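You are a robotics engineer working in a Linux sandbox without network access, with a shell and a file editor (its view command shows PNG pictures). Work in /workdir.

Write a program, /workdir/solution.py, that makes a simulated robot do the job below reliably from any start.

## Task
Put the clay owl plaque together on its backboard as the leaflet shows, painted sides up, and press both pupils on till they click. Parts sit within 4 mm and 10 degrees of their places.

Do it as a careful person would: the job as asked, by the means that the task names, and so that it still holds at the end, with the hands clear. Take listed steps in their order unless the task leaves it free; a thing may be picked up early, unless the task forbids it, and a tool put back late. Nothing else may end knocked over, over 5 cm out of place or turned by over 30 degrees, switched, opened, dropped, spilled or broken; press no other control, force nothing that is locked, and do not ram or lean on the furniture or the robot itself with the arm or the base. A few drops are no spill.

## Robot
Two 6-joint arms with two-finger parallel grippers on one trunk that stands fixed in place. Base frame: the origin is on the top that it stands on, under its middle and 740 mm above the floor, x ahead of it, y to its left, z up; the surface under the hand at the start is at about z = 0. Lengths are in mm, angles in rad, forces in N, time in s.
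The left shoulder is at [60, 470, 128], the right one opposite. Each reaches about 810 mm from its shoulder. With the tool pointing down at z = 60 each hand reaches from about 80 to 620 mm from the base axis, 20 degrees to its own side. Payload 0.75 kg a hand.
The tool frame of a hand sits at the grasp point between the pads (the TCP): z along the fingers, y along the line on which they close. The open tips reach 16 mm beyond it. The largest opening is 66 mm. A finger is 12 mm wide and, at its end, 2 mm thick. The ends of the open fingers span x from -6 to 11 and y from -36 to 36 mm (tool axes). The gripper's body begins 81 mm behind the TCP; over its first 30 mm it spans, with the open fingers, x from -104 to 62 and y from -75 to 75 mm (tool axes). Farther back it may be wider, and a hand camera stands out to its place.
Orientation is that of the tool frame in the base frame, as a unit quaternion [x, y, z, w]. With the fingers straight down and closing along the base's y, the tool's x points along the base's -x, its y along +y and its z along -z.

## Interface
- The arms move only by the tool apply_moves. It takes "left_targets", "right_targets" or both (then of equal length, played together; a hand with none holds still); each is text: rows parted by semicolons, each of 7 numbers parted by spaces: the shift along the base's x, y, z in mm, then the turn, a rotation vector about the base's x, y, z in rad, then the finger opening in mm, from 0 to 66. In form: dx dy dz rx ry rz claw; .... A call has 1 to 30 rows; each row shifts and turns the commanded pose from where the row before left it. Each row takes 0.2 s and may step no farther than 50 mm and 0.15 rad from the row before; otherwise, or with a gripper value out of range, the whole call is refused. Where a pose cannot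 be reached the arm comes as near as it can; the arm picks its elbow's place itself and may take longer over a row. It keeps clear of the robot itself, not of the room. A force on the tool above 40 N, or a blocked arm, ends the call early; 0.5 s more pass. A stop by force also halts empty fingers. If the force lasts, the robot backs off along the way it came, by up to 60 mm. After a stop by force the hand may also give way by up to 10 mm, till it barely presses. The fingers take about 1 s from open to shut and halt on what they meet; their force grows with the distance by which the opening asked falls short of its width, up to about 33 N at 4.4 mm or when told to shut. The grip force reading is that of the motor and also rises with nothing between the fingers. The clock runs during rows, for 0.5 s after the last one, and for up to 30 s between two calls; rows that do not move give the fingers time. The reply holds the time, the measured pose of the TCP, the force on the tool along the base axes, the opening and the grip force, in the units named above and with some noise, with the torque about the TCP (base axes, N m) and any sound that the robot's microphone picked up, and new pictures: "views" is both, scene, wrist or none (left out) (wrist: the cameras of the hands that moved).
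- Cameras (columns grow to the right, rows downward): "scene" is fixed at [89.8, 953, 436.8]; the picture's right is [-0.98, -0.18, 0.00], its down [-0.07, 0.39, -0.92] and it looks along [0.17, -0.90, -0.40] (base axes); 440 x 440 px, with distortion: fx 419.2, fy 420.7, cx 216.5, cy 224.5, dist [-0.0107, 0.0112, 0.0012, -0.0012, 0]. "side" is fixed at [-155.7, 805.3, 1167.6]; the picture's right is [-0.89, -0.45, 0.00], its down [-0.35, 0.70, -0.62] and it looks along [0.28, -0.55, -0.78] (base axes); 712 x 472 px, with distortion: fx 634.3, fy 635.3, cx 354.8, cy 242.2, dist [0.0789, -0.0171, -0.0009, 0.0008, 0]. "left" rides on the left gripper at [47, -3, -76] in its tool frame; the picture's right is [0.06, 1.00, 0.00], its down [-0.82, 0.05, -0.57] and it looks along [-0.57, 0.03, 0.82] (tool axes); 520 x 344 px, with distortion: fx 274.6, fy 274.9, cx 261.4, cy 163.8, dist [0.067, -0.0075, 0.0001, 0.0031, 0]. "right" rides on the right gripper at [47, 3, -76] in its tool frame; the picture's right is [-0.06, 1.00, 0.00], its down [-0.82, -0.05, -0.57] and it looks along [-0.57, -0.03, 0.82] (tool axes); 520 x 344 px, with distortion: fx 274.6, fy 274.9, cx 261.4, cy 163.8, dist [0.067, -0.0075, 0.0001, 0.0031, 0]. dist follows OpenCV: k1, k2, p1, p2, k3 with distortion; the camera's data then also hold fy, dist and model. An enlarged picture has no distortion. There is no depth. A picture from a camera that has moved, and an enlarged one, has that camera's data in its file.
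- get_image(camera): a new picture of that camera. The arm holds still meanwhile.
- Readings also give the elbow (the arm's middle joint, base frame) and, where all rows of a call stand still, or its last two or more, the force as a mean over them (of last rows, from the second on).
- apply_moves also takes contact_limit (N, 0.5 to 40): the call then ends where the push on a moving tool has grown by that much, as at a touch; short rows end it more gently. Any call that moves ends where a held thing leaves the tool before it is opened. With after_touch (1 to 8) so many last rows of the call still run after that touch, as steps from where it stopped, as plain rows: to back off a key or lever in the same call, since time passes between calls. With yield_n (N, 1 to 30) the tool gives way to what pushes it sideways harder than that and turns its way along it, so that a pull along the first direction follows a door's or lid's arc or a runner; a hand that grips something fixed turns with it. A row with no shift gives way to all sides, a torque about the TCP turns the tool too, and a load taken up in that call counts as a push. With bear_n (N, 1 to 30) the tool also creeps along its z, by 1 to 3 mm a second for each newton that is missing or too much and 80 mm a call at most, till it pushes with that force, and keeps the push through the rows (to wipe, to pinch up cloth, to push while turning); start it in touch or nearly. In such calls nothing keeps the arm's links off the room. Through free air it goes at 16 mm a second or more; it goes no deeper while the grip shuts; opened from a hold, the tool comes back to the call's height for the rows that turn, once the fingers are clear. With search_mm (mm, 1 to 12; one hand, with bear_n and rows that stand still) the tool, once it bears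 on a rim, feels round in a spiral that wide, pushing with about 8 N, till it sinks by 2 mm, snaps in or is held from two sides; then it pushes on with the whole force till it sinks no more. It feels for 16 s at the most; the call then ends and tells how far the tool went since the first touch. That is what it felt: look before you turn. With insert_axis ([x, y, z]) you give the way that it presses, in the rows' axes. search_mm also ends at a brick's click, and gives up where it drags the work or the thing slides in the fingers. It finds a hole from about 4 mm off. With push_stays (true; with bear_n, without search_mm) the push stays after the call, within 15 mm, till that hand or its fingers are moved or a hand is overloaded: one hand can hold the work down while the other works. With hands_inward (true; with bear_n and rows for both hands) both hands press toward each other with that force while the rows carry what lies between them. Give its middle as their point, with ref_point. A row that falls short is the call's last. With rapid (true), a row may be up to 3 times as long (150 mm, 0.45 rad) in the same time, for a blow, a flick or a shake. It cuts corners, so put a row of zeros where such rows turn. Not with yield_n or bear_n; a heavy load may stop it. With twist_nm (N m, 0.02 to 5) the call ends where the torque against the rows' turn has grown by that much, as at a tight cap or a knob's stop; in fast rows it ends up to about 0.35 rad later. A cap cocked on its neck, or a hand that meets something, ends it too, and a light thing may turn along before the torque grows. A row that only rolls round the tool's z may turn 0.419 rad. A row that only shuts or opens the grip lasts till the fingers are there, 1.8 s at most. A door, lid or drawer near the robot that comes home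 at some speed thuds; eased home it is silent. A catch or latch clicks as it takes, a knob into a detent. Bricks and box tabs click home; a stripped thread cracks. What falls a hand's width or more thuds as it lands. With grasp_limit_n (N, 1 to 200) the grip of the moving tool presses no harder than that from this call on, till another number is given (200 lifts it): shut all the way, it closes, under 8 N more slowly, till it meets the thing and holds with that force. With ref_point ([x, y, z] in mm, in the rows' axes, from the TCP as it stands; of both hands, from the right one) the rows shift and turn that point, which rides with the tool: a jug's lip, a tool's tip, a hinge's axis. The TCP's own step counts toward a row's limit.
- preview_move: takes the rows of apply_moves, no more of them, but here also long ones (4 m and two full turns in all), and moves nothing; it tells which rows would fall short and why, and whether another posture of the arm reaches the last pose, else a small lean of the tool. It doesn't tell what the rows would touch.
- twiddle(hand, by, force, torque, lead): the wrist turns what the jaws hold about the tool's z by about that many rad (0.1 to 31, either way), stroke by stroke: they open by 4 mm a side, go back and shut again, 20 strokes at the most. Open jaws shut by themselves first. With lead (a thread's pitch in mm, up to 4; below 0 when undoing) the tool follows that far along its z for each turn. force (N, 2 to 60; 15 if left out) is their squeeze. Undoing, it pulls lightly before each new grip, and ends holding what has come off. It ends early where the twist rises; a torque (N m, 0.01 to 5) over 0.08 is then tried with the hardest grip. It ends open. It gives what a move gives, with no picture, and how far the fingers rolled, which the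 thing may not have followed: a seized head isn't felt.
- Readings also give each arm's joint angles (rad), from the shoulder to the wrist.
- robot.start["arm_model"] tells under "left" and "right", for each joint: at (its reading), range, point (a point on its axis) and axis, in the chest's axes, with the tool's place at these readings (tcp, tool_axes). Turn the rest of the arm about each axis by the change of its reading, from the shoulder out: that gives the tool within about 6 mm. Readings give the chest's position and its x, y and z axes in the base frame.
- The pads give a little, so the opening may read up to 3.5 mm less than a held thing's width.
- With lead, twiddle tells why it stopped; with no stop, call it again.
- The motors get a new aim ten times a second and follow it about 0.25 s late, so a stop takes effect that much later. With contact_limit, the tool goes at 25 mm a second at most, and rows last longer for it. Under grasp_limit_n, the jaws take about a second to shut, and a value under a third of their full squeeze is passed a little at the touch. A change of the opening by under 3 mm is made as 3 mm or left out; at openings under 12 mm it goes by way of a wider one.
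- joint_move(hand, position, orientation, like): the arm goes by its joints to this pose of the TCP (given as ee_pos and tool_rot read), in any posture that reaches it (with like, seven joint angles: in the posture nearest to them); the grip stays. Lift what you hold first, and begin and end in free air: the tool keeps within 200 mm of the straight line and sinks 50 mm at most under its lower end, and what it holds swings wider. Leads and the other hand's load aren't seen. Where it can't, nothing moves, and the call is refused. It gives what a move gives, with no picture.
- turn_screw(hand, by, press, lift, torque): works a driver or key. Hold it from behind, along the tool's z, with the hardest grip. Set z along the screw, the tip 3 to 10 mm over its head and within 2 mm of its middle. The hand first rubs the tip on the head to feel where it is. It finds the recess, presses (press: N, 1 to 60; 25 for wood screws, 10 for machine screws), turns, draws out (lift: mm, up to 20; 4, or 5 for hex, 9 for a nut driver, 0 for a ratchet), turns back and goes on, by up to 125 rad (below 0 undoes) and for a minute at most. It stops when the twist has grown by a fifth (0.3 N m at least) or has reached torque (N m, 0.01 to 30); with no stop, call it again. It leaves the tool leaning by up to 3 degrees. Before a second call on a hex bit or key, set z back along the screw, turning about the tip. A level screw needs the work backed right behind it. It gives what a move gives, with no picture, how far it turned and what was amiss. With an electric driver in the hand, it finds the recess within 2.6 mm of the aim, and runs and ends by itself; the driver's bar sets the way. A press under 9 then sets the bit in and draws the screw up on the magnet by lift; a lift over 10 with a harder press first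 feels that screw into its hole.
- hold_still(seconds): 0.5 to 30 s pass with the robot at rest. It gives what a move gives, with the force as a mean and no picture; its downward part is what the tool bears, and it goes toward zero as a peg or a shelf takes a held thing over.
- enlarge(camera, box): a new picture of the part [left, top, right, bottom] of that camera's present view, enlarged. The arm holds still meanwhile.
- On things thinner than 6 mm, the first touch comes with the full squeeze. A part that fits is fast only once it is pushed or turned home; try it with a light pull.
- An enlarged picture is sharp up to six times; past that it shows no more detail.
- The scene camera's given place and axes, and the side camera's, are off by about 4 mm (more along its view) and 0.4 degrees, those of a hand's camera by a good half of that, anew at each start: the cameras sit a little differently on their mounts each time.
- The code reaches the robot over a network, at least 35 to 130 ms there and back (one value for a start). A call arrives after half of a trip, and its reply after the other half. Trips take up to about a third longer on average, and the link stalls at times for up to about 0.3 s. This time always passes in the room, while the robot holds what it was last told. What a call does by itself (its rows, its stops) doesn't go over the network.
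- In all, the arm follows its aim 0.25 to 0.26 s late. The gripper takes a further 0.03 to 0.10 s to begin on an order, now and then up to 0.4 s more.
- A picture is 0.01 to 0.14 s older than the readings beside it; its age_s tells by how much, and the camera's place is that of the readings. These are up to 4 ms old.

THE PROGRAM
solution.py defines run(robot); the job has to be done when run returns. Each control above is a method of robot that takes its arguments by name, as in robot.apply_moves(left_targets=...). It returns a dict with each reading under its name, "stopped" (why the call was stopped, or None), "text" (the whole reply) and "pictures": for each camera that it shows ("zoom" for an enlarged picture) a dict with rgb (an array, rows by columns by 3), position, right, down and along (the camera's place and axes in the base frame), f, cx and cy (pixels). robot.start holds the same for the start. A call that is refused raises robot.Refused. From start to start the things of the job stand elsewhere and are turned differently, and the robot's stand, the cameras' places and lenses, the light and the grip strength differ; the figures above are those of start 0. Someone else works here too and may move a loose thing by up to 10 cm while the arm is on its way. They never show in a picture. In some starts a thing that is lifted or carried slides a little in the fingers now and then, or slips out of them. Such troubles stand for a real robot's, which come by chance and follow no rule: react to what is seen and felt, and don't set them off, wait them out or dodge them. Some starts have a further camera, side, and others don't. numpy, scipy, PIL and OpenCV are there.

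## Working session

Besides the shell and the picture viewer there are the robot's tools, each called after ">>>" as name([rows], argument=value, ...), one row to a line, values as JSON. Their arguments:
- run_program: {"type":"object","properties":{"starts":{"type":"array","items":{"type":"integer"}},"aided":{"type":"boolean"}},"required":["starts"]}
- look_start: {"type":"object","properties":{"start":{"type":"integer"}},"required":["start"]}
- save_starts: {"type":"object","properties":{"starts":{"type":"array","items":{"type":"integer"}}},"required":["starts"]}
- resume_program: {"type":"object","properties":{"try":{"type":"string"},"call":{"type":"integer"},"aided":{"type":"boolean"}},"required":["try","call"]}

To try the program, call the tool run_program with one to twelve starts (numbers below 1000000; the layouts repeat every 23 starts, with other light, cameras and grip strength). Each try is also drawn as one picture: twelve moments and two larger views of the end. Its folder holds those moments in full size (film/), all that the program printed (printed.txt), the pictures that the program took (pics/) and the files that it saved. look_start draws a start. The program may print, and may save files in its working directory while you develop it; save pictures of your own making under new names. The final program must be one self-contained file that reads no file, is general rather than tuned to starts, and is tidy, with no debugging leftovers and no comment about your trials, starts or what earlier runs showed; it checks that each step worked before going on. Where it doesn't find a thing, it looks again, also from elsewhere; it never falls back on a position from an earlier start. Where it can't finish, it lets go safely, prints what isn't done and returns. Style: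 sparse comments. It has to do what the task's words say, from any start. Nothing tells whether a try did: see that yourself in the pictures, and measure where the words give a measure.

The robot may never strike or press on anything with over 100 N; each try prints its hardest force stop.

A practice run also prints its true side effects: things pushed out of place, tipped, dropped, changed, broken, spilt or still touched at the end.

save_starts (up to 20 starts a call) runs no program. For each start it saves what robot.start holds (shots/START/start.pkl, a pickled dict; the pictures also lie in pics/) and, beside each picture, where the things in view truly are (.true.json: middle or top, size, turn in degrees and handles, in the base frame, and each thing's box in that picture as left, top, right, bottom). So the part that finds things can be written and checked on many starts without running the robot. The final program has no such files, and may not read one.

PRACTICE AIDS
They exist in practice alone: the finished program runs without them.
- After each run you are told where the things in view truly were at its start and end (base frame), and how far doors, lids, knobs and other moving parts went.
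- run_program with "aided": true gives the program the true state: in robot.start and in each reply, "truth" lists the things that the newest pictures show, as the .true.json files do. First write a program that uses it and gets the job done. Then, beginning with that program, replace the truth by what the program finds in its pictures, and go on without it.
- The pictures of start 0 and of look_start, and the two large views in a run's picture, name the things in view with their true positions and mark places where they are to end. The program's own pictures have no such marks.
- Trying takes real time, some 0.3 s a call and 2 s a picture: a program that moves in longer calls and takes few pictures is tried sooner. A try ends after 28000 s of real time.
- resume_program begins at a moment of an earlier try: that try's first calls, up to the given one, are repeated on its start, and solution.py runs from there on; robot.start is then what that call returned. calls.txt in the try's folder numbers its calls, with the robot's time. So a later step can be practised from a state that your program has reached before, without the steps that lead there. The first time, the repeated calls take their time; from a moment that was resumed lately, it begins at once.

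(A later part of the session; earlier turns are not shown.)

```bash
cd /workdir && ls && wc -l src/*.py && cat src/a_geo.py src/b_model.py src/c_vision.py
```

```text
an1.py
an2.py
an3.py
an4.py
ba.pkl
ba.py
ba1.pkl
build.py
ds.py
ed.py
fb.py
lib.py
mont.py
old
pics
plot.py
rp.py
runs
shapes0.py
shots
solution.py
src
start0
t1.py
t2.py
t3.py
t4.py
t5.py
tmp
tr.py
   88 src/a_geo.py
   51 src/b_model.py
  251 src/c_vision.py
   29 src/cam0.py
  175 src/d_shapes.py
   27 src/dev.py
  168 src/e_arm.py
  112 src/f_room.py
  170 src/g_find.py
  146 src/h_plan.py
  343 src/i_job.py
   27 src/k0.py
   37 src/kin.py
   20 src/t.py
   31 src/th.py
 1675 total
import collections
import copy
import functools
import itertools

import cv2
import numpy as np
from scipy.ndimage import gaussian_filter1d
from scipy.spatial import ConvexHull
from scipy.spatial.transform import Rotation

PI = np.pi
DEG = PI / 180
UP = np.array([0.0, 0.0, 1.0])
norm = np.linalg.norm


# ---------------------------------------------------------------- poses

def rot(vector):
    return cv2.Rodrigues(np.asarray(vector, float))[0]


def rotvec(R):
    return Rotation.from_matrix(R[:3, :3]).as_rotvec()


def rot_z(a):
    c, s = np.cos(a), np.sin(a)
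    return np.array([[c, -s, 0], [s, c, 0], [0, 0, 1.0]])


def rot_y(a):
    c, s = np.cos(a), np.sin(a)
    return np.array([[c, 0, s], [0, 1.0, 0], [-s, 0, c]])


def pose(p=(0, 0, 0), R=np.eye(3)):
    T = np.eye(4)
    T[:3, :3], T[:3, 3] = R, p
    return T


def flat(x, y, yaw=0.0, z=0.0):
    return pose((x, y, z), rot_z(yaw))


def inv(T):
    return pose(-T[:3, :3].T @ T[:3, 3], T[:3, :3].T)


def apply(T, points):
    return np.asarray(points, float) @ T[:3, :3].T + T[:3, 3]


def nudged(T, step):
    """T shifted by step[:3] and turned about its own origin by step[3:], in the outer axes."""
    return pose(T[:3, 3] + step[:3], rot(step[3:]) @ T[:3, :3])


def between(A, B):
    return np.r_[B[:3, 3] - A[:3, 3], rotvec(B[:3, :3] @ A[:3, :3].T)]


def raised(T, dz):
    return pose(dz * UP) @ T


def yaw_of(T):
    return np.arctan2(T[1, 0] - T[0, 1], T[0, 0] + T[1, 1])


def lean_of(T):
    return np.arccos(np.clip(T[2, 2], -1, 1))


def wrap(a):
    return (a + PI) % (2 * PI) - PI


def unit(v):
    return v / np.maximum(norm(v, axis=-1, keepdims=True), 1e-9)


def spread(shift, height, lean, yaw):
    """Standard deviations of a pose, from mm and degrees."""
    return np.array([shift, shift, height, lean * DEG, lean * DEG, yaw * DEG])


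# ---------------------------------------------------------------- models

class Model:
    """A rigid thing made of convex parts: (corners, colour, brightness of the side faces)."""

    def __init__(self, parts, step=1.0, cut=-np.inf):
        self.parts, samples, first = [], [], 0
        for corners, colour, shade in parts:
            hull = ConvexHull(corners)
            middle = (corners.min(0) + corners.max(0)) / 2
            planes = np.unique(hull.equations.round(6), axis=0)
            self.parts.append((planes, middle, norm(corners - middle, axis=1).max(), np.array(colour, float), shade))
            normals = hull.equations[:, :3]
            for f, k in zip(*np.nonzero(hull.neighbors > np.arange(len(normals))[:, None])):
                g = hull.neighbors[f, k]
                a, b = np.delete(hull.simplices[f], k)
                if normals[f] @ normals[g] < 0.99999 and corners[[a, b], 2].max() > cut:
                    n = max(1, round(norm(corners[a] - corners[b]) / step))
                    samples += [(first + a, first + b, (i + 0.5) / n, *normals[f], *normals[g]) for i in range(n)]
            first += len(corners)
        samples = np.array(samples)
        self.corners = np.vstack([p[0] for p in parts])
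        self.ends, self.along = samples[:, :2].astype(int), samples[:, 2:3]
        a, b = self.corners[self.ends.T]
        self.points, self.tangents = a + self.along * (b - a), unit(b - a)
        self.faces = samples[:, 3:6], samples[:, 6:9]
        self.sharp = np.sum(self.faces[0] * self.faces[1], 1) < 0.5
        self.middle = (self.corners.min(0) + self.corners.max(0)) / 2
        self.radius = norm(self.corners - self.middle, axis=1).max()
        self.convex = [p[0] for p in parts]


def rim(x, y, r, z, n=None):
    n = n or (1 if r == 0 else 8 if r < 1.2 else 16 if r < 4.3 else 32)
    a = np.arange(n) * 2 * PI / n
    return np.c_[x + r * np.cos(a), y + r * np.sin(a), np.full(n, float(z))]


def slab(circles, colour, top=10.0, bottom=0.0, shade=0.5, n=None):
    """The upright prism round some circles (x, y, radius)."""
    return np.vstack([rim(*c, z, n) for c in circles for z in (bottom, top)]), colour, shade


def both_sides(circles):
    return [(s * x, y, r) for x, y, r in circles for s in ((1, -1) if x else (1,))]


def mirrored(parts):
    return [(corners * (-1, 1, 1), colour, shade) for corners, colour, shade in parts]


# ---------------------------------------------------------------- seeing

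def tone(rgb):
    """Colour as brightness (at half weight) and two hues; a camera's gain and cast only shift these."""
    r, g, b = np.moveaxis(np.log(np.asarray(rgb, np.float32) + 8), -1, 0)
    return np.stack([(r + 2 * g + b) / 8, r - g, 0.7 * (b - g)], -1)


def lookup(image, uv):
    uv = np.asarray(uv, np.float32)
    grid = uv.reshape(len(uv), -1, 2)
    values = cv2.remap(image, grid[..., 0], grid[..., 1], cv2.INTER_LINEAR, borderMode=cv2.BORDER_REPLICATE)
    return values.reshape(uv.shape[:-1] + image.shape[2:])


class Picture:
    """T is the camera's pose in the room, lens its pose on the tool."""

    def __init__(self, data):
        self.rgb = np.asarray(data["rgb"], np.float32)
        self.size = np.array(self.rgb.shape[1::-1])
        self.f = np.array([data["f"], data.get("fy", data["f"])], float)
        self.centre = np.array([data["cx"], data["cy"]], float)
        self.dist = np.array(data.get("dist", [0] * 5), float)
        u, _, v = np.linalg.svd(np.array([data["right"], data["down"], data["along"]], float).T)
        self.T, self.lens = pose(data["position"], u @ v), np.eye(4)
        self.tones = tone(cv2.GaussianBlur(self.rgb, (0, 0), 0.7))

    def pixels(self, local):
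        xy = np.clip(local[..., :2] / np.maximum(local[..., 2:], 1e-3), -1.6, 1.6)
        x, y = xy[..., 0], xy[..., 1]
        r2 = x * x + y * y
        k1, k2, p1, p2, _ = self.dist
        g = 1 + r2 * (k1 + r2 * k2)
        bent = np.stack([x * g + 2 * p1 * x * y + p2 * (r2 + 2 * x * x),
                         y * g + p1 * (r2 + 2 * y * y) + 2 * p2 * x * y], -1)
        return bent * self.f + self.centre

    def rays(self, uv):
        d = np.concatenate([(uv - self.centre) / self.f, np.ones(uv.shape[:-1] + (1,))], -1)
        for _ in range(4):
            d[..., :2] -= 0.92 * (self.pixels(d) - uv) / self.f
        return unit(d)

    def holds(self, uv, margin=0):
        return np.all((uv >= margin) & (uv <= self.size - 1 - margin), -1)

    def cover(self, bodies):
        """The pixels that these bodies take up."""
        mask = np.zeros(self.size[::-1], np.uint8)
        for body in bodies:
            for corners in body.model.convex:
                X = apply(body.local(self), corners)
                if X[:, 2].min() > 1:
                    uv = X[:, :2] / X[:, 2:] * self.f + self.centre if body.carried else self.pixels(X)
                    cv2.fillConvexPoly(mask, cv2.convexHull(uv.round().astype(np.int32)), 1)
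        return mask


class Body:
    """A model at a pose, in the tool's frame if carried.

    A fit moves it by its own spread and, through its basis, with the unknowns that all bodies share.
    """

    def __init__(self, model, T, own=None, basis=None, carried=False, measured=True):
        self.model, self.T, self.own, self.basis = model, T, own, basis
        self.carried, self.measured = carried, measured
        self.edges, self.support = 0, 0.0

    def local(self, picture):
        return inv(picture.lens if self.carried else picture.T) @ self.T

    def seen(self, support=0.6, edges=25):
        return self.support >= support and self.edges >= edges


def cast(bodies, picture, rays):
    """Distance, body index (-1 for the table) and colour of what the camera's rays meet first."""
    down = rays @ picture.T[2, :3]
    depth = np.where(down < -1e-3, -picture.T[2, 3] / np.minimum(down, -1e-3), 1e6) + 20
    owner = np.full(len(rays), -1)
    colour = np.tile(np.array(TABLE, float), (len(rays), 1))

    def near(directions, middle, radius):
        distance = norm(middle)
        if distance <= radius:
            return np.arange(len(directions))
        return np.nonzero(directions @ middle > np.sqrt(distance ** 2 - radius ** 2))[0]

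    for index, body in enumerate(bodies):
        L = body.local(picture)
        some = near(rays, apply(L, body.model.middle), body.model.radius)
        if not len(some):
            continue
        origin, directions = inv(L)[:3, 3], rays[some] @ L[:3, :3]
        for planes, middle, radius, paint, shade in body.model.parts:
            few = near(directions, middle - origin, radius)
            if not len(few):
                continue
            slope = directions[few] @ planes[:, :3].T + 1e-12
            t = -(planes[:, :3] @ origin + planes[:, 3]) / slope
            entering = np.where(slope < 0, t, -1e9)
            enter, leave = entering.max(1), np.where(slope > 0, t, 1e9).min(1)
            hit = (enter < leave) & (enter > 0) & (enter < depth[some[few]] - 1e-3)
            ids = some[few[hit]]
            depth[ids], owner[ids] = enter[hit], index
            colour[ids] = paint * np.where(planes[entering[hit].argmax(1), 2:3] > 0.7, 1.0, shade)
    return depth, owner, colour


class Edges:
    """The bodies' edges that a picture should show, and where it does show them."""

    def __init__(self, picture, bodies):
        self.picture, self.bodies = picture, bodies
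        rows = [np.zeros((0, 7))]
        for index, body in enumerate(bodies):
            if body.measured:
                m, L = body.model, body.local(picture)
                sight = inv(L)[:3, 3] - m.points
                front = [np.sum(sight * n, 1) > 0 for n in m.faces]
                ids = np.nonzero((front[0] != front[1]) | (front[0] & m.sharp))[0]
                X = apply(L, m.points[ids])
                uv = picture.pixels(X)
                tangent = picture.pixels(X + 0.1 * m.tangents[ids] @ L[:3, :3].T) - uv
                good = np.nonzero(picture.holds(uv, 5) & (X[:, 2] > 20) & (norm(tangent, axis=1) > 0.02))[0]
                cell = max(2.5, norm(tangent[good], axis=1).sum() / 60)
                good = good[np.unique((uv[good] // cell) @ (1, 4096), return_index=True)[1]]
                rows.append(np.c_[np.full(len(good), index), ids[good], uv[good],
                                  unit(tangent[good]) @ [[0, 1], [-1, 0]], norm(X[good], axis=1)])
        rows = np.vstack(rows)
        offsets = np.array([-2.6, -0.6, 0, 0.6, 2.6, 0, 0]) + np.outer(7 * picture.f[0] / rows[:, 6], [0] * 5 + [-1, 1])
        rays = picture.rays(rows[:, None, 2:4] + offsets[..., None] * rows[:, None, 4:6])
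        depth, owner, colour = cast(bodies, picture, rays.reshape(-1, 3))
        depth, owner, colour = depth.reshape(-1, 7), owner.reshape(-1, 7), colour.reshape(-1, 7, 3)
        level = np.c_[depth, rows[:, 6]] * (rays @ picture.T[2, :3])[:, [0, 1, 2, 3, 4, 5, 6, 2]]
        fixed = np.array([not b.carried for b in bodies] + [False])
        for near, far in (([0, 1], 5), ([3, 4], 6)):
            crevice = fixed[owner[:, far]] & (level[:, near].mean(1) < level[:, [far, 7]].min(1) - 3)
            colour[np.ix_(crevice, near)] *= 0.35
        owner, shades = owner[:, :5], tone(colour)
        contrast = shades[:, 3] - shades[:, 1]
        blind = np.array([not b.measured for b in bodies] + [False])
        keep = ((depth[:, 2] > rows[:, 6] - 0.4) & (norm(contrast, axis=1) > 0.09) & ~blind[owner].any(1)
                & (norm(shades[:, [0, 4]] - shades[:, [1, 3]], axis=2).max(1) < 0.04)
                & (owner[:, [1, 3]] == rows[:, :1]).any(1))
        rows = rows[keep]
        self.body, self.sample = rows[:, :2].astype(int).T
        self.uv, self.normal, self.contrast = rows[:, 2:4], rows[:, 4:6], contrast[keep]
        self.points = np.array([bodies[b].model.points[s] for b, s in zip(self.body, self.sample)]).reshape(-1, 3)
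        self.target, self.found = self.uv.copy(), np.zeros(len(rows), bool)

    def response(self, ids, uv):
        across = 1.6 * self.normal[ids, None]
        step = lookup(self.picture.tones, uv + across) - lookup(self.picture.tones, uv - across)
        contrast = self.contrast[ids, None]
        along = np.sum(step * contrast, -1) / np.sum(contrast ** 2, -1)
        return along * np.clip(along * norm(contrast, axis=-1) / (norm(step, axis=-1) + 0.01), 0, 1) ** 2

    def best_shift(self, ids, reach):
        """The shift in the picture that lays these edges best on the picture's."""
        if len(ids) < 10:
            return np.zeros(2)
        ids = ids[::len(ids) // 300 + 1]
        steps = np.arange(-reach, reach + 0.1, 2.0)
        shifts = np.stack(np.meshgrid(steps, steps), -1).reshape(-1, 2)
        score = np.clip(self.response(ids, self.uv[ids, None] + shifts), 0, 0.7).mean(0)
        score = cv2.GaussianBlur(score.reshape(len(steps), -1), (0, 0), 0.8).ravel()
        return shifts[np.argmax(score * (1 - 0.1 * np.sum(shifts ** 2, 1) / reach ** 2))]

    def search(self, reach, shift):
        if not len(self.uv):
            return
        ids = np.arange(len(self.uv))
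        steps = np.arange(-reach - 0.5, reach + 0.6, 0.5)
        start, normal = (self.uv + shift)[:, None], self.normal[:, None]
        sideways = [k * normal @ [[0, 1], [-1, 0]] for k in (-1, 0, 1)]
        r = gaussian_filter1d(sum(self.response(ids, start + steps[:, None] * normal + s) for s in sideways) / 3, 1, 1)
        peak = (r[:, 1:-1] >= r[:, :-2]) & (r[:, 1:-1] > r[:, 2:]) & (r[:, 1:-1] > 0.22)
        score = peak * np.minimum(r[:, 1:-1], 0.8) * np.exp(-0.7 * (steps[1:-1] / reach) ** 2)
        start = start + steps[1 + score.argmax(1), None, None] * normal
        fine = np.arange(-3.5, 3.6, 0.5)
        line = sum(lookup(self.picture.rgb, start + fine[:, None] * normal + s) for s in sideways)
        weights = (line[:, 11] - line[:, 3]) / (line[:, 11] + line[:, 3] + 60)
        slope = gaussian_filter1d(np.sum(line * weights[:, None], -1), 1.4, 1, order=1, mode="nearest")
        k = 4 + slope[:, 4:11].argmax(1)
        a, b, c = (slope[ids, k + j] for j in (-1, 0, 1))
        offset = fine[k] + 0.25 * (a - c) / np.minimum(a - 2 * b + c, -1e-6)
        offset += 0.37 * np.clip(self.contrast[:, 0], -0.5, 0.5)  # the brighter side bleeds over
        self.found = (score.max(1) > 0) & (b >= a) & (b >= c)
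        self.target = start[:, 0] + np.clip(offset, -2, 2)[:, None] * self.normal

    def misfit(self):
        """Distances in pixels from the found edges, their gradients and the points, in the camera's frame."""
        frames = np.array([b.local(self.picture) for b in self.bodies])[self.body]
        X = np.einsum("nij,nj->ni", frames[:, :3, :3], self.points) + frames[:, :3, 3]
        gradient = self.normal * self.picture.f / X[:, 2:]
        gradient = np.c_[gradient, -np.sum(gradient * X[:, :2], 1) / X[:, 2]]
        return np.sum((self.picture.pixels(X) - self.target) * self.normal, 1), gradient, X


def fit(picture, eye, bodies, doubt, reaches=(6, 3, 2.5), sweep=0):
    """Moves the eye (the tool that bears the camera) and the bodies till their edges lie on the picture's.

    doubt is the covariance of the shared unknowns; their correction and new covariance are returned.
    """
    n, private = len(doubt), [b for b in bodies if b.own is not None]
    prior = np.diag(np.concatenate([np.ones(n)] + [b.own ** -2.0 for b in private]))
    prior[:n, :n] = np.linalg.inv(doubt)
    first, moves = {}, {}
    for b in [eye] + bodies:
        first[b], moves[b] = b.T, np.zeros((6, len(prior)))
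        if b.basis is not None:
            moves[b][:, :n] = b.basis
    for i, b in enumerate(private):
        moves[b][:, n + 6 * i:n + 6 * i + 6] = np.eye(6)
    x = np.zeros(len(prior))
    picture.T = eye.T @ picture.lens
    for reach in reaches:
        edges = Edges(picture, bodies)
        shift = np.zeros((len(edges.uv), 2))
        if sweep:
            group = np.array([i if b.basis is None else -1 for i, b in enumerate(bodies)])[edges.body]
            for g in np.unique(group):
                shift[group == g] = edges.best_shift(np.nonzero(group == g)[0], sweep)
        edges.search(reach, shift)
        for width in ([sweep] if sweep else []) + [reach / k for k in (1, 2, 3, 4, 5)]:
            r, gradient, X = edges.misfit()
            J = np.zeros((len(r), len(x)))
            for index in np.unique(edges.body):
                body, ids = bodies[index], edges.body == index
                camera = picture.lens if body.carried else picture.T
                g, P = gradient[ids] @ camera[:3, :3].T, apply(camera, X[ids])
                for b, sign in ((body, 1),) if body.carried else ((body, 1), (eye, -1)):
                    J[ids] += sign * np.c_[g, np.cross(P - b.T[:3, 3], g)] @ moves[b]
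            crowd = 1 + np.bincount(edges.body)[edges.body] / 100
            weight = edges.found / (1 + (r / width) ** 2) ** 2 / max(0.6, width) ** 2 / crowd
            H = prior + J.T @ (J * weight[:, None])
            x -= np.linalg.solve(H, prior @ x + J.T @ (weight * r))
            for b in first:
                b.T = nudged(first[b], moves[b] @ x)
            picture.T = eye.T @ picture.lens
        sweep = 0
    close = edges.found & (abs(edges.misfit()[0]) < 1.0)
    for index, b in enumerate(bodies):
        clear = (edges.body == index) & (close | (norm(edges.contrast, axis=1) > 0.2))
        b.edges = clear.sum()
        b.support = close[clear].sum() / max(b.edges, 1)
    return x[:n], np.linalg.inv(H)[:n, :n]
```

```bash
cd /workdir && cat src/d_shapes.py src/e_arm.py
```

```text
# ---------------------------------------------------------------- the plaque and the fingers

TABLE, WOOD, BLACK = (92, 108, 90), (140, 122, 97), (35, 35, 35)


def peg(x, y, foot, top, r=3.0):
    rims = ((r, foot + 0.02), (r, top - 2.2), (0.53 * r, top))
    return np.vstack([rim(x, y, radius, z, 16) for radius, z in rims]), WOOD, 0.62


def holes(points, colour, r=3.58):
    return [slab([(x, y, r)], np.array(colour) / 4 + 4, 10.02, 8, 1.0, 16) for x, y in points]


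def oval(x, y, yaw, length, width, colour, top=10.0):
    outline = apply(flat(x, y, yaw), rim(0, 0, 1, 0, 20) * (length, width, 0))
    return np.vstack([outline, outline + top * UP]), colour, 0.5


class Kind:
    """A shape with its origin between its holes. A grip is (x, y, heading of the line of closing, width)."""

    def __init__(self, name, parts, sockets=(), grips=(), round_=False):
        self.name, self.model, self.grips, self.round = name, Model(parts), grips, round_
        self.sockets = np.array([(x, y, 0.0) for x, y in sockets])
        self.colour, self.top = parts[0][1], parts[0][0][:, 2].max()
        self.outlines = [c[:, :2] for c, colour, _ in parts if np.array_equal(colour, self.colour)]
        self.centre = (np.vstack(self.outlines).min(0) + np.vstack(self.outlines).max(0)) / 2
        self.span = norm(np.vstack(self.outlines) - self.centre, axis=1).max()
        self.area = self.stencil(0.0, 1.0).sum()

    def stencil(self, yaw, cell):
        half = int((self.span + 8) / cell) + 1
        mask = np.zeros((8 * half + 4, 8 * half + 4), np.uint8)
        for outline in self.outlines:
            points = (outline - self.centre) @ rot_z(yaw)[:2, :2].T * 4 / cell + 4 * half + 1.5
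            cv2.fillConvexPoly(mask, cv2.convexHull(points.round().astype(np.int32)), 1)
        return cv2.resize(mask.astype(np.float32), None, fx=0.25, fy=0.25, interpolation=cv2.INTER_AREA)


PAIR, EYES = [(0, 9.5), (0, -9.5)], [(24, 0), (-24, 0)]


def wing(size, side, length, colour, grip):
    tips = [(13.13, 6.85 - length), (-0.06, 12.59 - length), (-13.25, 19.84 - length)]
    y = tips[2][1]
    outline = np.vstack([rim(0, 1.42, 20.1, 0)[8:17, :2], rim(17.81, 19.35, 2.17, 0)[:5, :2], [(19.98, y), (-20.1, y)]])
    parts = [slab([(*p, 0) for p in outline], colour)]
    parts += [slab([(*tip, 6.85), (tip[0], y + 2, 6.85)], colour) for tip in tips] + holes(PAIR, colour)
    return Kind(f"{size} {side} wing", parts if side == "left" else mirrored(parts), PAIR, [(0, grip, 0, 40)])


def breast(size, length, colour, grip):
    y = 12.63 - length
    parts = [slab(both_sides([(25.83, 19.32, 2.21), (28.04, y, 0)]), colour)]
    parts += [slab([(*tip, 9.62)], colour) for tip in ((18.42, y), (-18.42, y), (0, y - 3))]
    grips = [(0, grip, 0, 56)] + ([(0, (21.5 - length) / 2, PI / 2, 21.5 + length)] if length < 35 else [])
    return Kind(f"{size} breast piece", parts + holes(PAIR, colour), PAIR, grips)


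def head(colour=(88, 56, 44)):
    ear = [slab([(64.8, 39.28, 2.62), (37.85, 27.96, 0), (60.5, -11.8, 0)], colour)]
    parts = [slab(both_sides([(39.28, -7.35, 22.9), (49.85, 27.96, 0)]), colour)] + ear + mirrored(ear)
    return Kind("head", parts + holes(EYES, colour), EYES, [(x, -1.1, PI / 2, 58.2) for x in (-24, -16, 16, 24)])


def face(colour=(185, 172, 150)):
    parts = [slab([(*eye, 25.03)], colour, n=48) for eye in EYES]
    parts += [slab(both_sides([(0, -30.06, 2.24), (11.85, -16.04, 0), (0, 9.57, 2.24)]), colour)]
    parts += holes(EYES, colour) + [peg(0, y, 10, 19, 2.53) for y in (-12, -22)]
    return Kind("face", parts, EYES, [(x, 0, a * DEG, 50) for x, _ in EYES for a in (60, 75, 90, 105, 120)])


def branch(colour=(100, 78, 62), leaf=(62, 115, 55)):
    spine = [(-77.8, 1.9, 13.07), (-39.7, -1.07, 13.07), (30.7, 0, 13.07), (78, 2.95, 13.05)]
    sockets = [(58, 0), (-58, 0)]
    parts = [slab(spine[i:i + 2], colour) for i in range(3)]
    parts += [oval(-71.5, 17.75, 2.13, 13.1, 6.5, leaf, 9.8), oval(73.9, 20.06, 0.94, 13.1, 6.5, leaf, 9.8)]
    parts += holes(sockets, colour, 3.45) + [peg(x, 3.8, 10, 19, 2.53) for x in (-23.5, -11.5, 11.5, 23.5)]
    return Kind("branch", parts, sockets, [(0, -0.47, PI / 2 + 0.015, 26.1)])


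def foot(colour=(165, 112, 35)):
    sockets = [(6, 0), (-6, 0)]
    parts = [slab(both_sides([(8.4, 2.4, 4.14), (12.54, -4.95, 0)]), colour)]
    parts += [oval(x, -7.03, PI / 2, 9.05, 4.48, colour) for x in (-8.2, 0, 8.2)]
    return Kind("foot", parts + holes(sockets, colour, 2.97), sockets, [(0, -2.5, 0, 25.2)])


def beak(colour=(170, 88, 35)):
    corners = both_sides([(0, 15.3, 1.69), (6.31, 5, 1.69), (4.5, -5, 1.69), (0, -11.8, 1.69)])
    return Kind("beak", [slab(corners, colour, 13, n=16)], [(0, 5), (0, -5)], [(0, 4, 0, 16)])


def ring(colour=(185, 155, 40)):
    parts = [slab([(0, 0, 14.92)], colour)] + holes([(0, 0)], colour)
    return Kind("eye ring", parts, [(0, 0)], [(0, 0, 0, 29.8)], True)


def pupil(colour=(30, 30, 29)):
    dome = np.vstack([rim(0, 0, r, z, 32) for r, z in ((8.5, 0), (8.5, 8), (7.8, 9.45), (5.3, 11.3), (2.5, 12.5))])
    return Kind("pupil", [(dome, colour, 1.0)], [(0, 0)], [(0, 0, 0, 17)], True)


BODY_Y, EYE_Y, BRANCH_Y, DECK = 23.74, 79.29, -102.74, 13.1


def backboard(colour=(120, 142, 152)):
    parts = [slab(both_sides([(70.87, y, 25.63) for y in (105.87, -105.87)]), colour, DECK, -30, n=16)]
    parts += [peg(x, BODY_Y + y, DECK, 43) for x in (-52, 0, 52) for _, y in PAIR]
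    parts += [peg(x, EYE_Y, DECK, 51) for x, _ in EYES] + [peg(x, BRANCH_Y, DECK, 23.5) for x in (58, -58)]
    return Kind("backboard", parts)


class Seat:
    """Where a piece belongs on the board, how high the pegs for it stand, and which other piece bears them."""

    def __init__(self, kind, x, y, layer, tips, host=None):
        self.kind, self.T, self.tips, self.host = kind, flat(x, y, 0, DECK + 10 * layer), tips, host
        self.piece = None


def leaflet_steps():
    def layer(n, size, wing_size, breast_size):
        return [Seat(wing(size, "left", *wing_size), -52, BODY_Y, n, 43),
                Seat(wing(size, "right", *wing_size), 52, BODY_Y, n, 43),
                Seat(breast(size, *breast_size), 0, BODY_Y, n, 43)]

    feet, rings, pupils = foot(), ring(), pupil()
    perch, mask = Seat(branch(), 0, BRANCH_Y, 0, 23.5), Seat(face(), 0, EYE_Y, 1, 51)
    return [layer(0, "long", (88.25, (88, 58, 46), -22), (107.07, (180, 145, 88), -28)),
            [perch, Seat(head(), 0, EYE_Y, 0, 51)],
            layer(1, "medium", (58.23, (130, 74, 48), -12), (69.15, (195, 172, 125), -15)),
            [Seat(feet, x, BRANCH_Y + 3.8, 1, DECK + 19, perch) for x in (-17.5, 17.5)] + [mask],
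            layer(2, "short", (30.3, (175, 110, 50), -4.5), (31.06, (195, 186, 168), -3)),
            [Seat(beak(), 0, EYE_Y - 17, 2, DECK + 29, mask)] + [Seat(rings, x, EYE_Y, 2, 51) for x, _ in EYES],
            [Seat(pupils, x, EYE_Y, 3, 51) for x, _ in EYES]]


TIP = np.array([4.35, 0, 16.0])


def blade(z, margin=0.0):
    """The corners of a cut through the finger on the +y side, at no opening."""
    k = (16 - z) / 25.06
    corners = np.array([(-0.69, -0.15), (9.38, -0.15), (9.38, 1.15), (-0.69, 1.15)])
    corners += k * np.array([(-8.56, 2.27), (5.32, 2.95), (4.94, 11.32), (-8.56, 11.32)])
    return np.c_[corners + margin * np.array([(-1, -1), (1, -1), (1, 1), (-1, 1)]), np.full(4, z + margin)]


def finger_models():
    knuckle = [(25 + x, y, z - 51) for x, z, _ in rim(0, 0, 7, 0, 12) for y in (6, 26)]
    knuckle += [(x, y, -70) for x in (-10, 20) for y in (5, 28)]
    root = [(x, y, -72) for x in (-26, 10) for y in (5, 26)]
    parts = [(np.vstack([blade(16, 0.4), blade(-40, 0.4), root]), BLACK, 1.0), (np.array(knuckle), BLACK, 1.0)]
    return [Model([(c * (1, side, 1), *look) for c, *look in parts], 50) for side in (1, -1)]


def fingertips(opening):
    corners = np.vstack([blade(16), blade(-9)]) + (0, opening / 2, 0)
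    return Model([(corners * (1, side, 1), BLACK, 1.0) for side in (1, -1)], 0.5, cut=-9)


@functools.cache
def hand_points(opening):
    """Points on the fingers and on the gripper's body, in the tool's frame."""
    cuts = [blade(z) for z in (*range(16, 3, -1), *range(2, -30, -3), -36, -45)]
    side = np.array([a + t * (b - a) for c in cuts for a, b in (c[:2], c[2:]) for t in np.linspace(0, 1, 7)])
    side[:, 1] += opening / 2
    body = [(x, y, z) for x in np.linspace(-104, 62, 7) for y in np.linspace(-75, 75, 5) for z in (-81, -111)
            if x > -60 or abs(y) < 40]
    body += [(x, y, z) for x in (-140, -110, 55) for y in (-35, 0, 35) for z in (-110, -145, -185)]
    return np.vstack([side, side * (1, -1, 1)]), np.array(body, float)


# ---------------------------------------------------------------- the arms

UPPER, BEND, FORE, WRIST = 305.9, 0.1974, 300.0, 199.7
LIMITS = np.array([[-2.9, -1.7, 0.62, -2.9, 0.3, -2.9], [2.9, 1.12, 3.0, 2.9, 2.1, 2.9]])
DOWN = pose(R=np.diag([-1.0, 1, -1]))
WIDE = 66.0


def aimed(x, y, z, heading, tilt=0.0):
    """The tool pointing down, its camera looking toward heading and its fingers leaning that way by tilt."""
    return flat(x, y, heading, z) @ pose(R=rot_y(-tilt)) @ DOWN


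def heading_of(T):
    return np.arctan2(-T[0, 1], T[1, 1])


def blend(A, B, t, turn=0.0):
    """The pose at the share t of the way from A to B, turning about the vertical by turn."""
    rest = rotvec(rot_z(-turn) @ B[:3, :3] @ A[:3, :3].T)
    return pose(A[:3, 3] + t * (B[:3, 3] - A[:3, 3]), rot_z(t * turn) @ rot(t * rest) @ A[:3, :3])


class Halted(Exception):
    """A move was cut short."""


class Arm:
    """One arm. It learns how far its readings are off (errors) and how far its joints trail their aim (lag)."""

    def __init__(self, robot, side):
        self.robot, self.side = robot, side
        self.sign = 1 if side == "left" else -1
        self.shoulder = np.array([60, 470 * self.sign, 128.0])
        self.errors, self.lag = np.zeros(9), np.zeros(6)
        self.play = np.array([-0.025, 0.0])  # the shoulder's lag as it lifts and as it lowers
        self.slack = 0.0  # where the first joint's aim stands within its play
        self.claw, self.held, self.heard, self.free_push = WIDE, None, "", 5.0
        self.note(robot.start)
        self.aim, self.synced = self.reading, False
        self.lens = inv(self.reading) @ Picture(robot.start["pictures"][side]).T
        self.table_tone, self.last_look, self.calibrated = None, self.q, False

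    def forward(self, q):
        base = rot_z(q[0])
        fore = base @ rot_y(q[1] + q[2])
        R = fore @ rot_z(q[3]) @ rot_y(q[4]) @ rot_z(q[5])
        return pose(self.shoulder + UPPER * (base @ rot_y(q[1] + BEND))[:, 2] + FORE * fore[:, 2] + WRIST * R[:, 2], R)

    def joints(self, T):
        w = T[:3, 3] - WRIST * T[:3, 2] - self.shoulder
        d, base, lean = norm(w), np.arctan2(w[1], w[0]), np.arctan2(np.hypot(w[0], w[1]), w[2])
        upper = lean - np.arccos(min(1, (UPPER ** 2 + d * d - FORE ** 2) / (2 * UPPER * d)))
        fore = lean + np.arccos(np.clip((FORE ** 2 + d * d - UPPER ** 2) / (2 * FORE * d), -1, 1))
        M = (rot_z(base) @ rot_y(fore)).T @ T[:3, :3]
        return np.array([base, upper - BEND, fore - upper + BEND, np.arctan2(M[1, 2], M[0, 2]),
                         np.arccos(np.clip(M[2, 2], -1, 1)), np.arctan2(M[2, 1], -M[2, 0])])

    def jacobian(self):
        T = self.forward(self.q)
        return np.array([between(T, self.forward(self.q + step)) for step in np.eye(6) * 1e-5]).T * 1e5

    @property
    def tool(self):
        return pose(self.errors[6:]) @ self.forward(self.q + self.errors[:6])

    def needed(self, T):
        """The joint readings at which the tool is truly at T."""
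        return self.joints(pose(-self.errors[6:]) @ T) - self.errors[:6]

    def strain(self, T):
        """How far the joints would be past their limits."""
        q = self.needed(T)
        return np.maximum(0, np.maximum(LIMITS[0] - q, q - LIMITS[1])).sum()

    def note(self, reply):
        turn = Rotation.from_quat(reply[self.side + "_tool_rot"]).as_matrix()
        self.reading = pose(reply[self.side + "_ee_pos"], turn)
        self.q, self.opening = self.joints(self.reading), reply[self.side + "_grip_width"]
        self.push = reply.get(self.side + "_mean force", reply[self.side + "_contact_force"])[2]
        self.reply, self.heard = reply, self.heard + reply["text"]

    def picture(self):
        self.send([self.aim], views="wrist")
        picture = Picture(self.reply["pictures"][self.side])
        picture.lens, picture.T = self.lens, self.tool @ self.lens
        return picture

    def send(self, aims, **options):
        rows = []
        for aim in aims:
            step = between(self.aim, aim)
            n = int(max(norm(step[:3]) / 48, norm(step[3:]) / 0.148)) + 1
            rows += [" ".join(f"{v:.6f}" for v in (*step / n, self.claw))] * n
            self.aim = aim
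        for i in range(0, len(rows), 30):
            reply = self.robot.apply_moves(**{self.side + "_targets": ";".join(rows[i:i + 30])}, **options)
            self.note(reply)
            if reply["stopped"]:
                self.aim, self.synced = self.reading, False
                raise Halted(reply["stopped"])

    def sync(self):
        """Sets the aim to a known pose; only in free air."""
        if not self.synced:
            aim = self.forward(self.q + self.lag + np.eye(6)[1] * self.play.mean())
            try:
                self.note(self.robot.joint_move(hand=self.side, position=aim[:3, 3].tolist(),
                                                orientation=Rotation.from_matrix(aim[:3, :3]).as_quat().tolist()))
                self.aim, self.synced = aim, True
            except self.robot.Refused:
                pass

    def grip(self, opening):
        self.claw = float(np.clip(opening, 0, WIDE))
        self.send([self.aim] * 2)

    def leg(self, A, B, pace=32.0):
        """Poses from A to B, one a row, turning the way that the last joint can."""
        change = self.needed(B) - self.needed(A)
        turn = change[0] - change[5] + wrap(heading_of(B) - heading_of(A) - change[0] + change[5])
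        lean = norm(rotvec(rot_z(-turn) @ B[:3, :3] @ A[:3, :3].T))
        n = int(max(norm(B[:3, 3] - A[:3, 3]) / pace, np.hypot(turn, lean) / 0.125)) + 3
        speeds = np.minimum(np.minimum(np.arange(1, n + 1), np.arange(n, 0, -1)), 3)
        return [blend(A, B, t, turn) for t in np.cumsum(speeds) / speeds.sum()]

    def follow(self, start, poses, lead):
        """Aims the joints by lead ahead of the poses, the shoulder across its play wherever it turns back."""
        angle, aims, run, before, twist = start[1], [], 0.0, self.q[0], self.joints(self.aim)[0]
        for T in poses:
            goal = self.needed(T)
            change = goal[1] - angle
            if abs(change) > 0.003:
                lead[1] = max(lead[1], self.play[1]) if change > 0 else min(lead[1], self.play[0])
                angle, run = goal[1], change + run * (change * run > 0)
            aims.append(self.forward(goal + lead))
        self.send(aims + aims[-1:] * 2)
        self.slack = np.clip(self.slack + self.joints(self.aim)[0] - twist - self.q[0] + before, -0.002, 0.002)
        return run

    def learn(self, run, sunk):
        lag = self.joints(self.aim) - self.q
        if sunk > 4:
            self.free_push = self.push
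        if abs(run) > 0.008:
            self.play[int(run > 0)] += 0.6 * np.clip(lag[1] - self.play[int(run > 0)], -0.02, 0.02)
            self.play[int(run < 0)] = self.play[int(run > 0)] - np.sign(run) * max(np.diff(self.play)[0], 0.015)
        self.lag += 0.25 * (np.clip(lag, -0.03, 0.03) - self.lag) * (1, 0, 1, 1, 1, 1)

    def glide(self, poses):
        lead = self.lag + np.eye(6)[1] * np.clip(self.joints(self.aim)[1] - self.q[1], *self.play)
        self.learn(self.follow(self.q, poses, lead), poses[-min(4, len(poses))][2, 3] - poses[-1][2, 3])

    def nudge(self, step):
        """Moves the aim by as much as moves the tool by this step."""
        n, start = int(norm(step[:3]) / 6) + 1, self.tool
        poses = [nudged(start, step * (i + 1) / n) for i in range(n)]
        lead, swing = self.joints(self.aim) - self.q, self.needed(poses[-1])[0] - self.q[0]
        lead[0] += 0.002 * np.sign(swing) * (abs(swing) > 0.0008) - self.slack
        self.follow(self.q, poses, lead)

    def steer(self, target):
        """One correcting move in free air; what is within the joints' scatter is left."""
        miss, angle, height = between(self.tool, target), self.q[1], self.tool[2, 3]
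        self.nudge(miss - np.clip(miss, -spread(0.1, 0.1, 0.25, 0.1), spread(0.1, 0.1, 0.25, 0.1)))
        self.learn(self.q[1] - angle, height - self.tool[2, 3])
```

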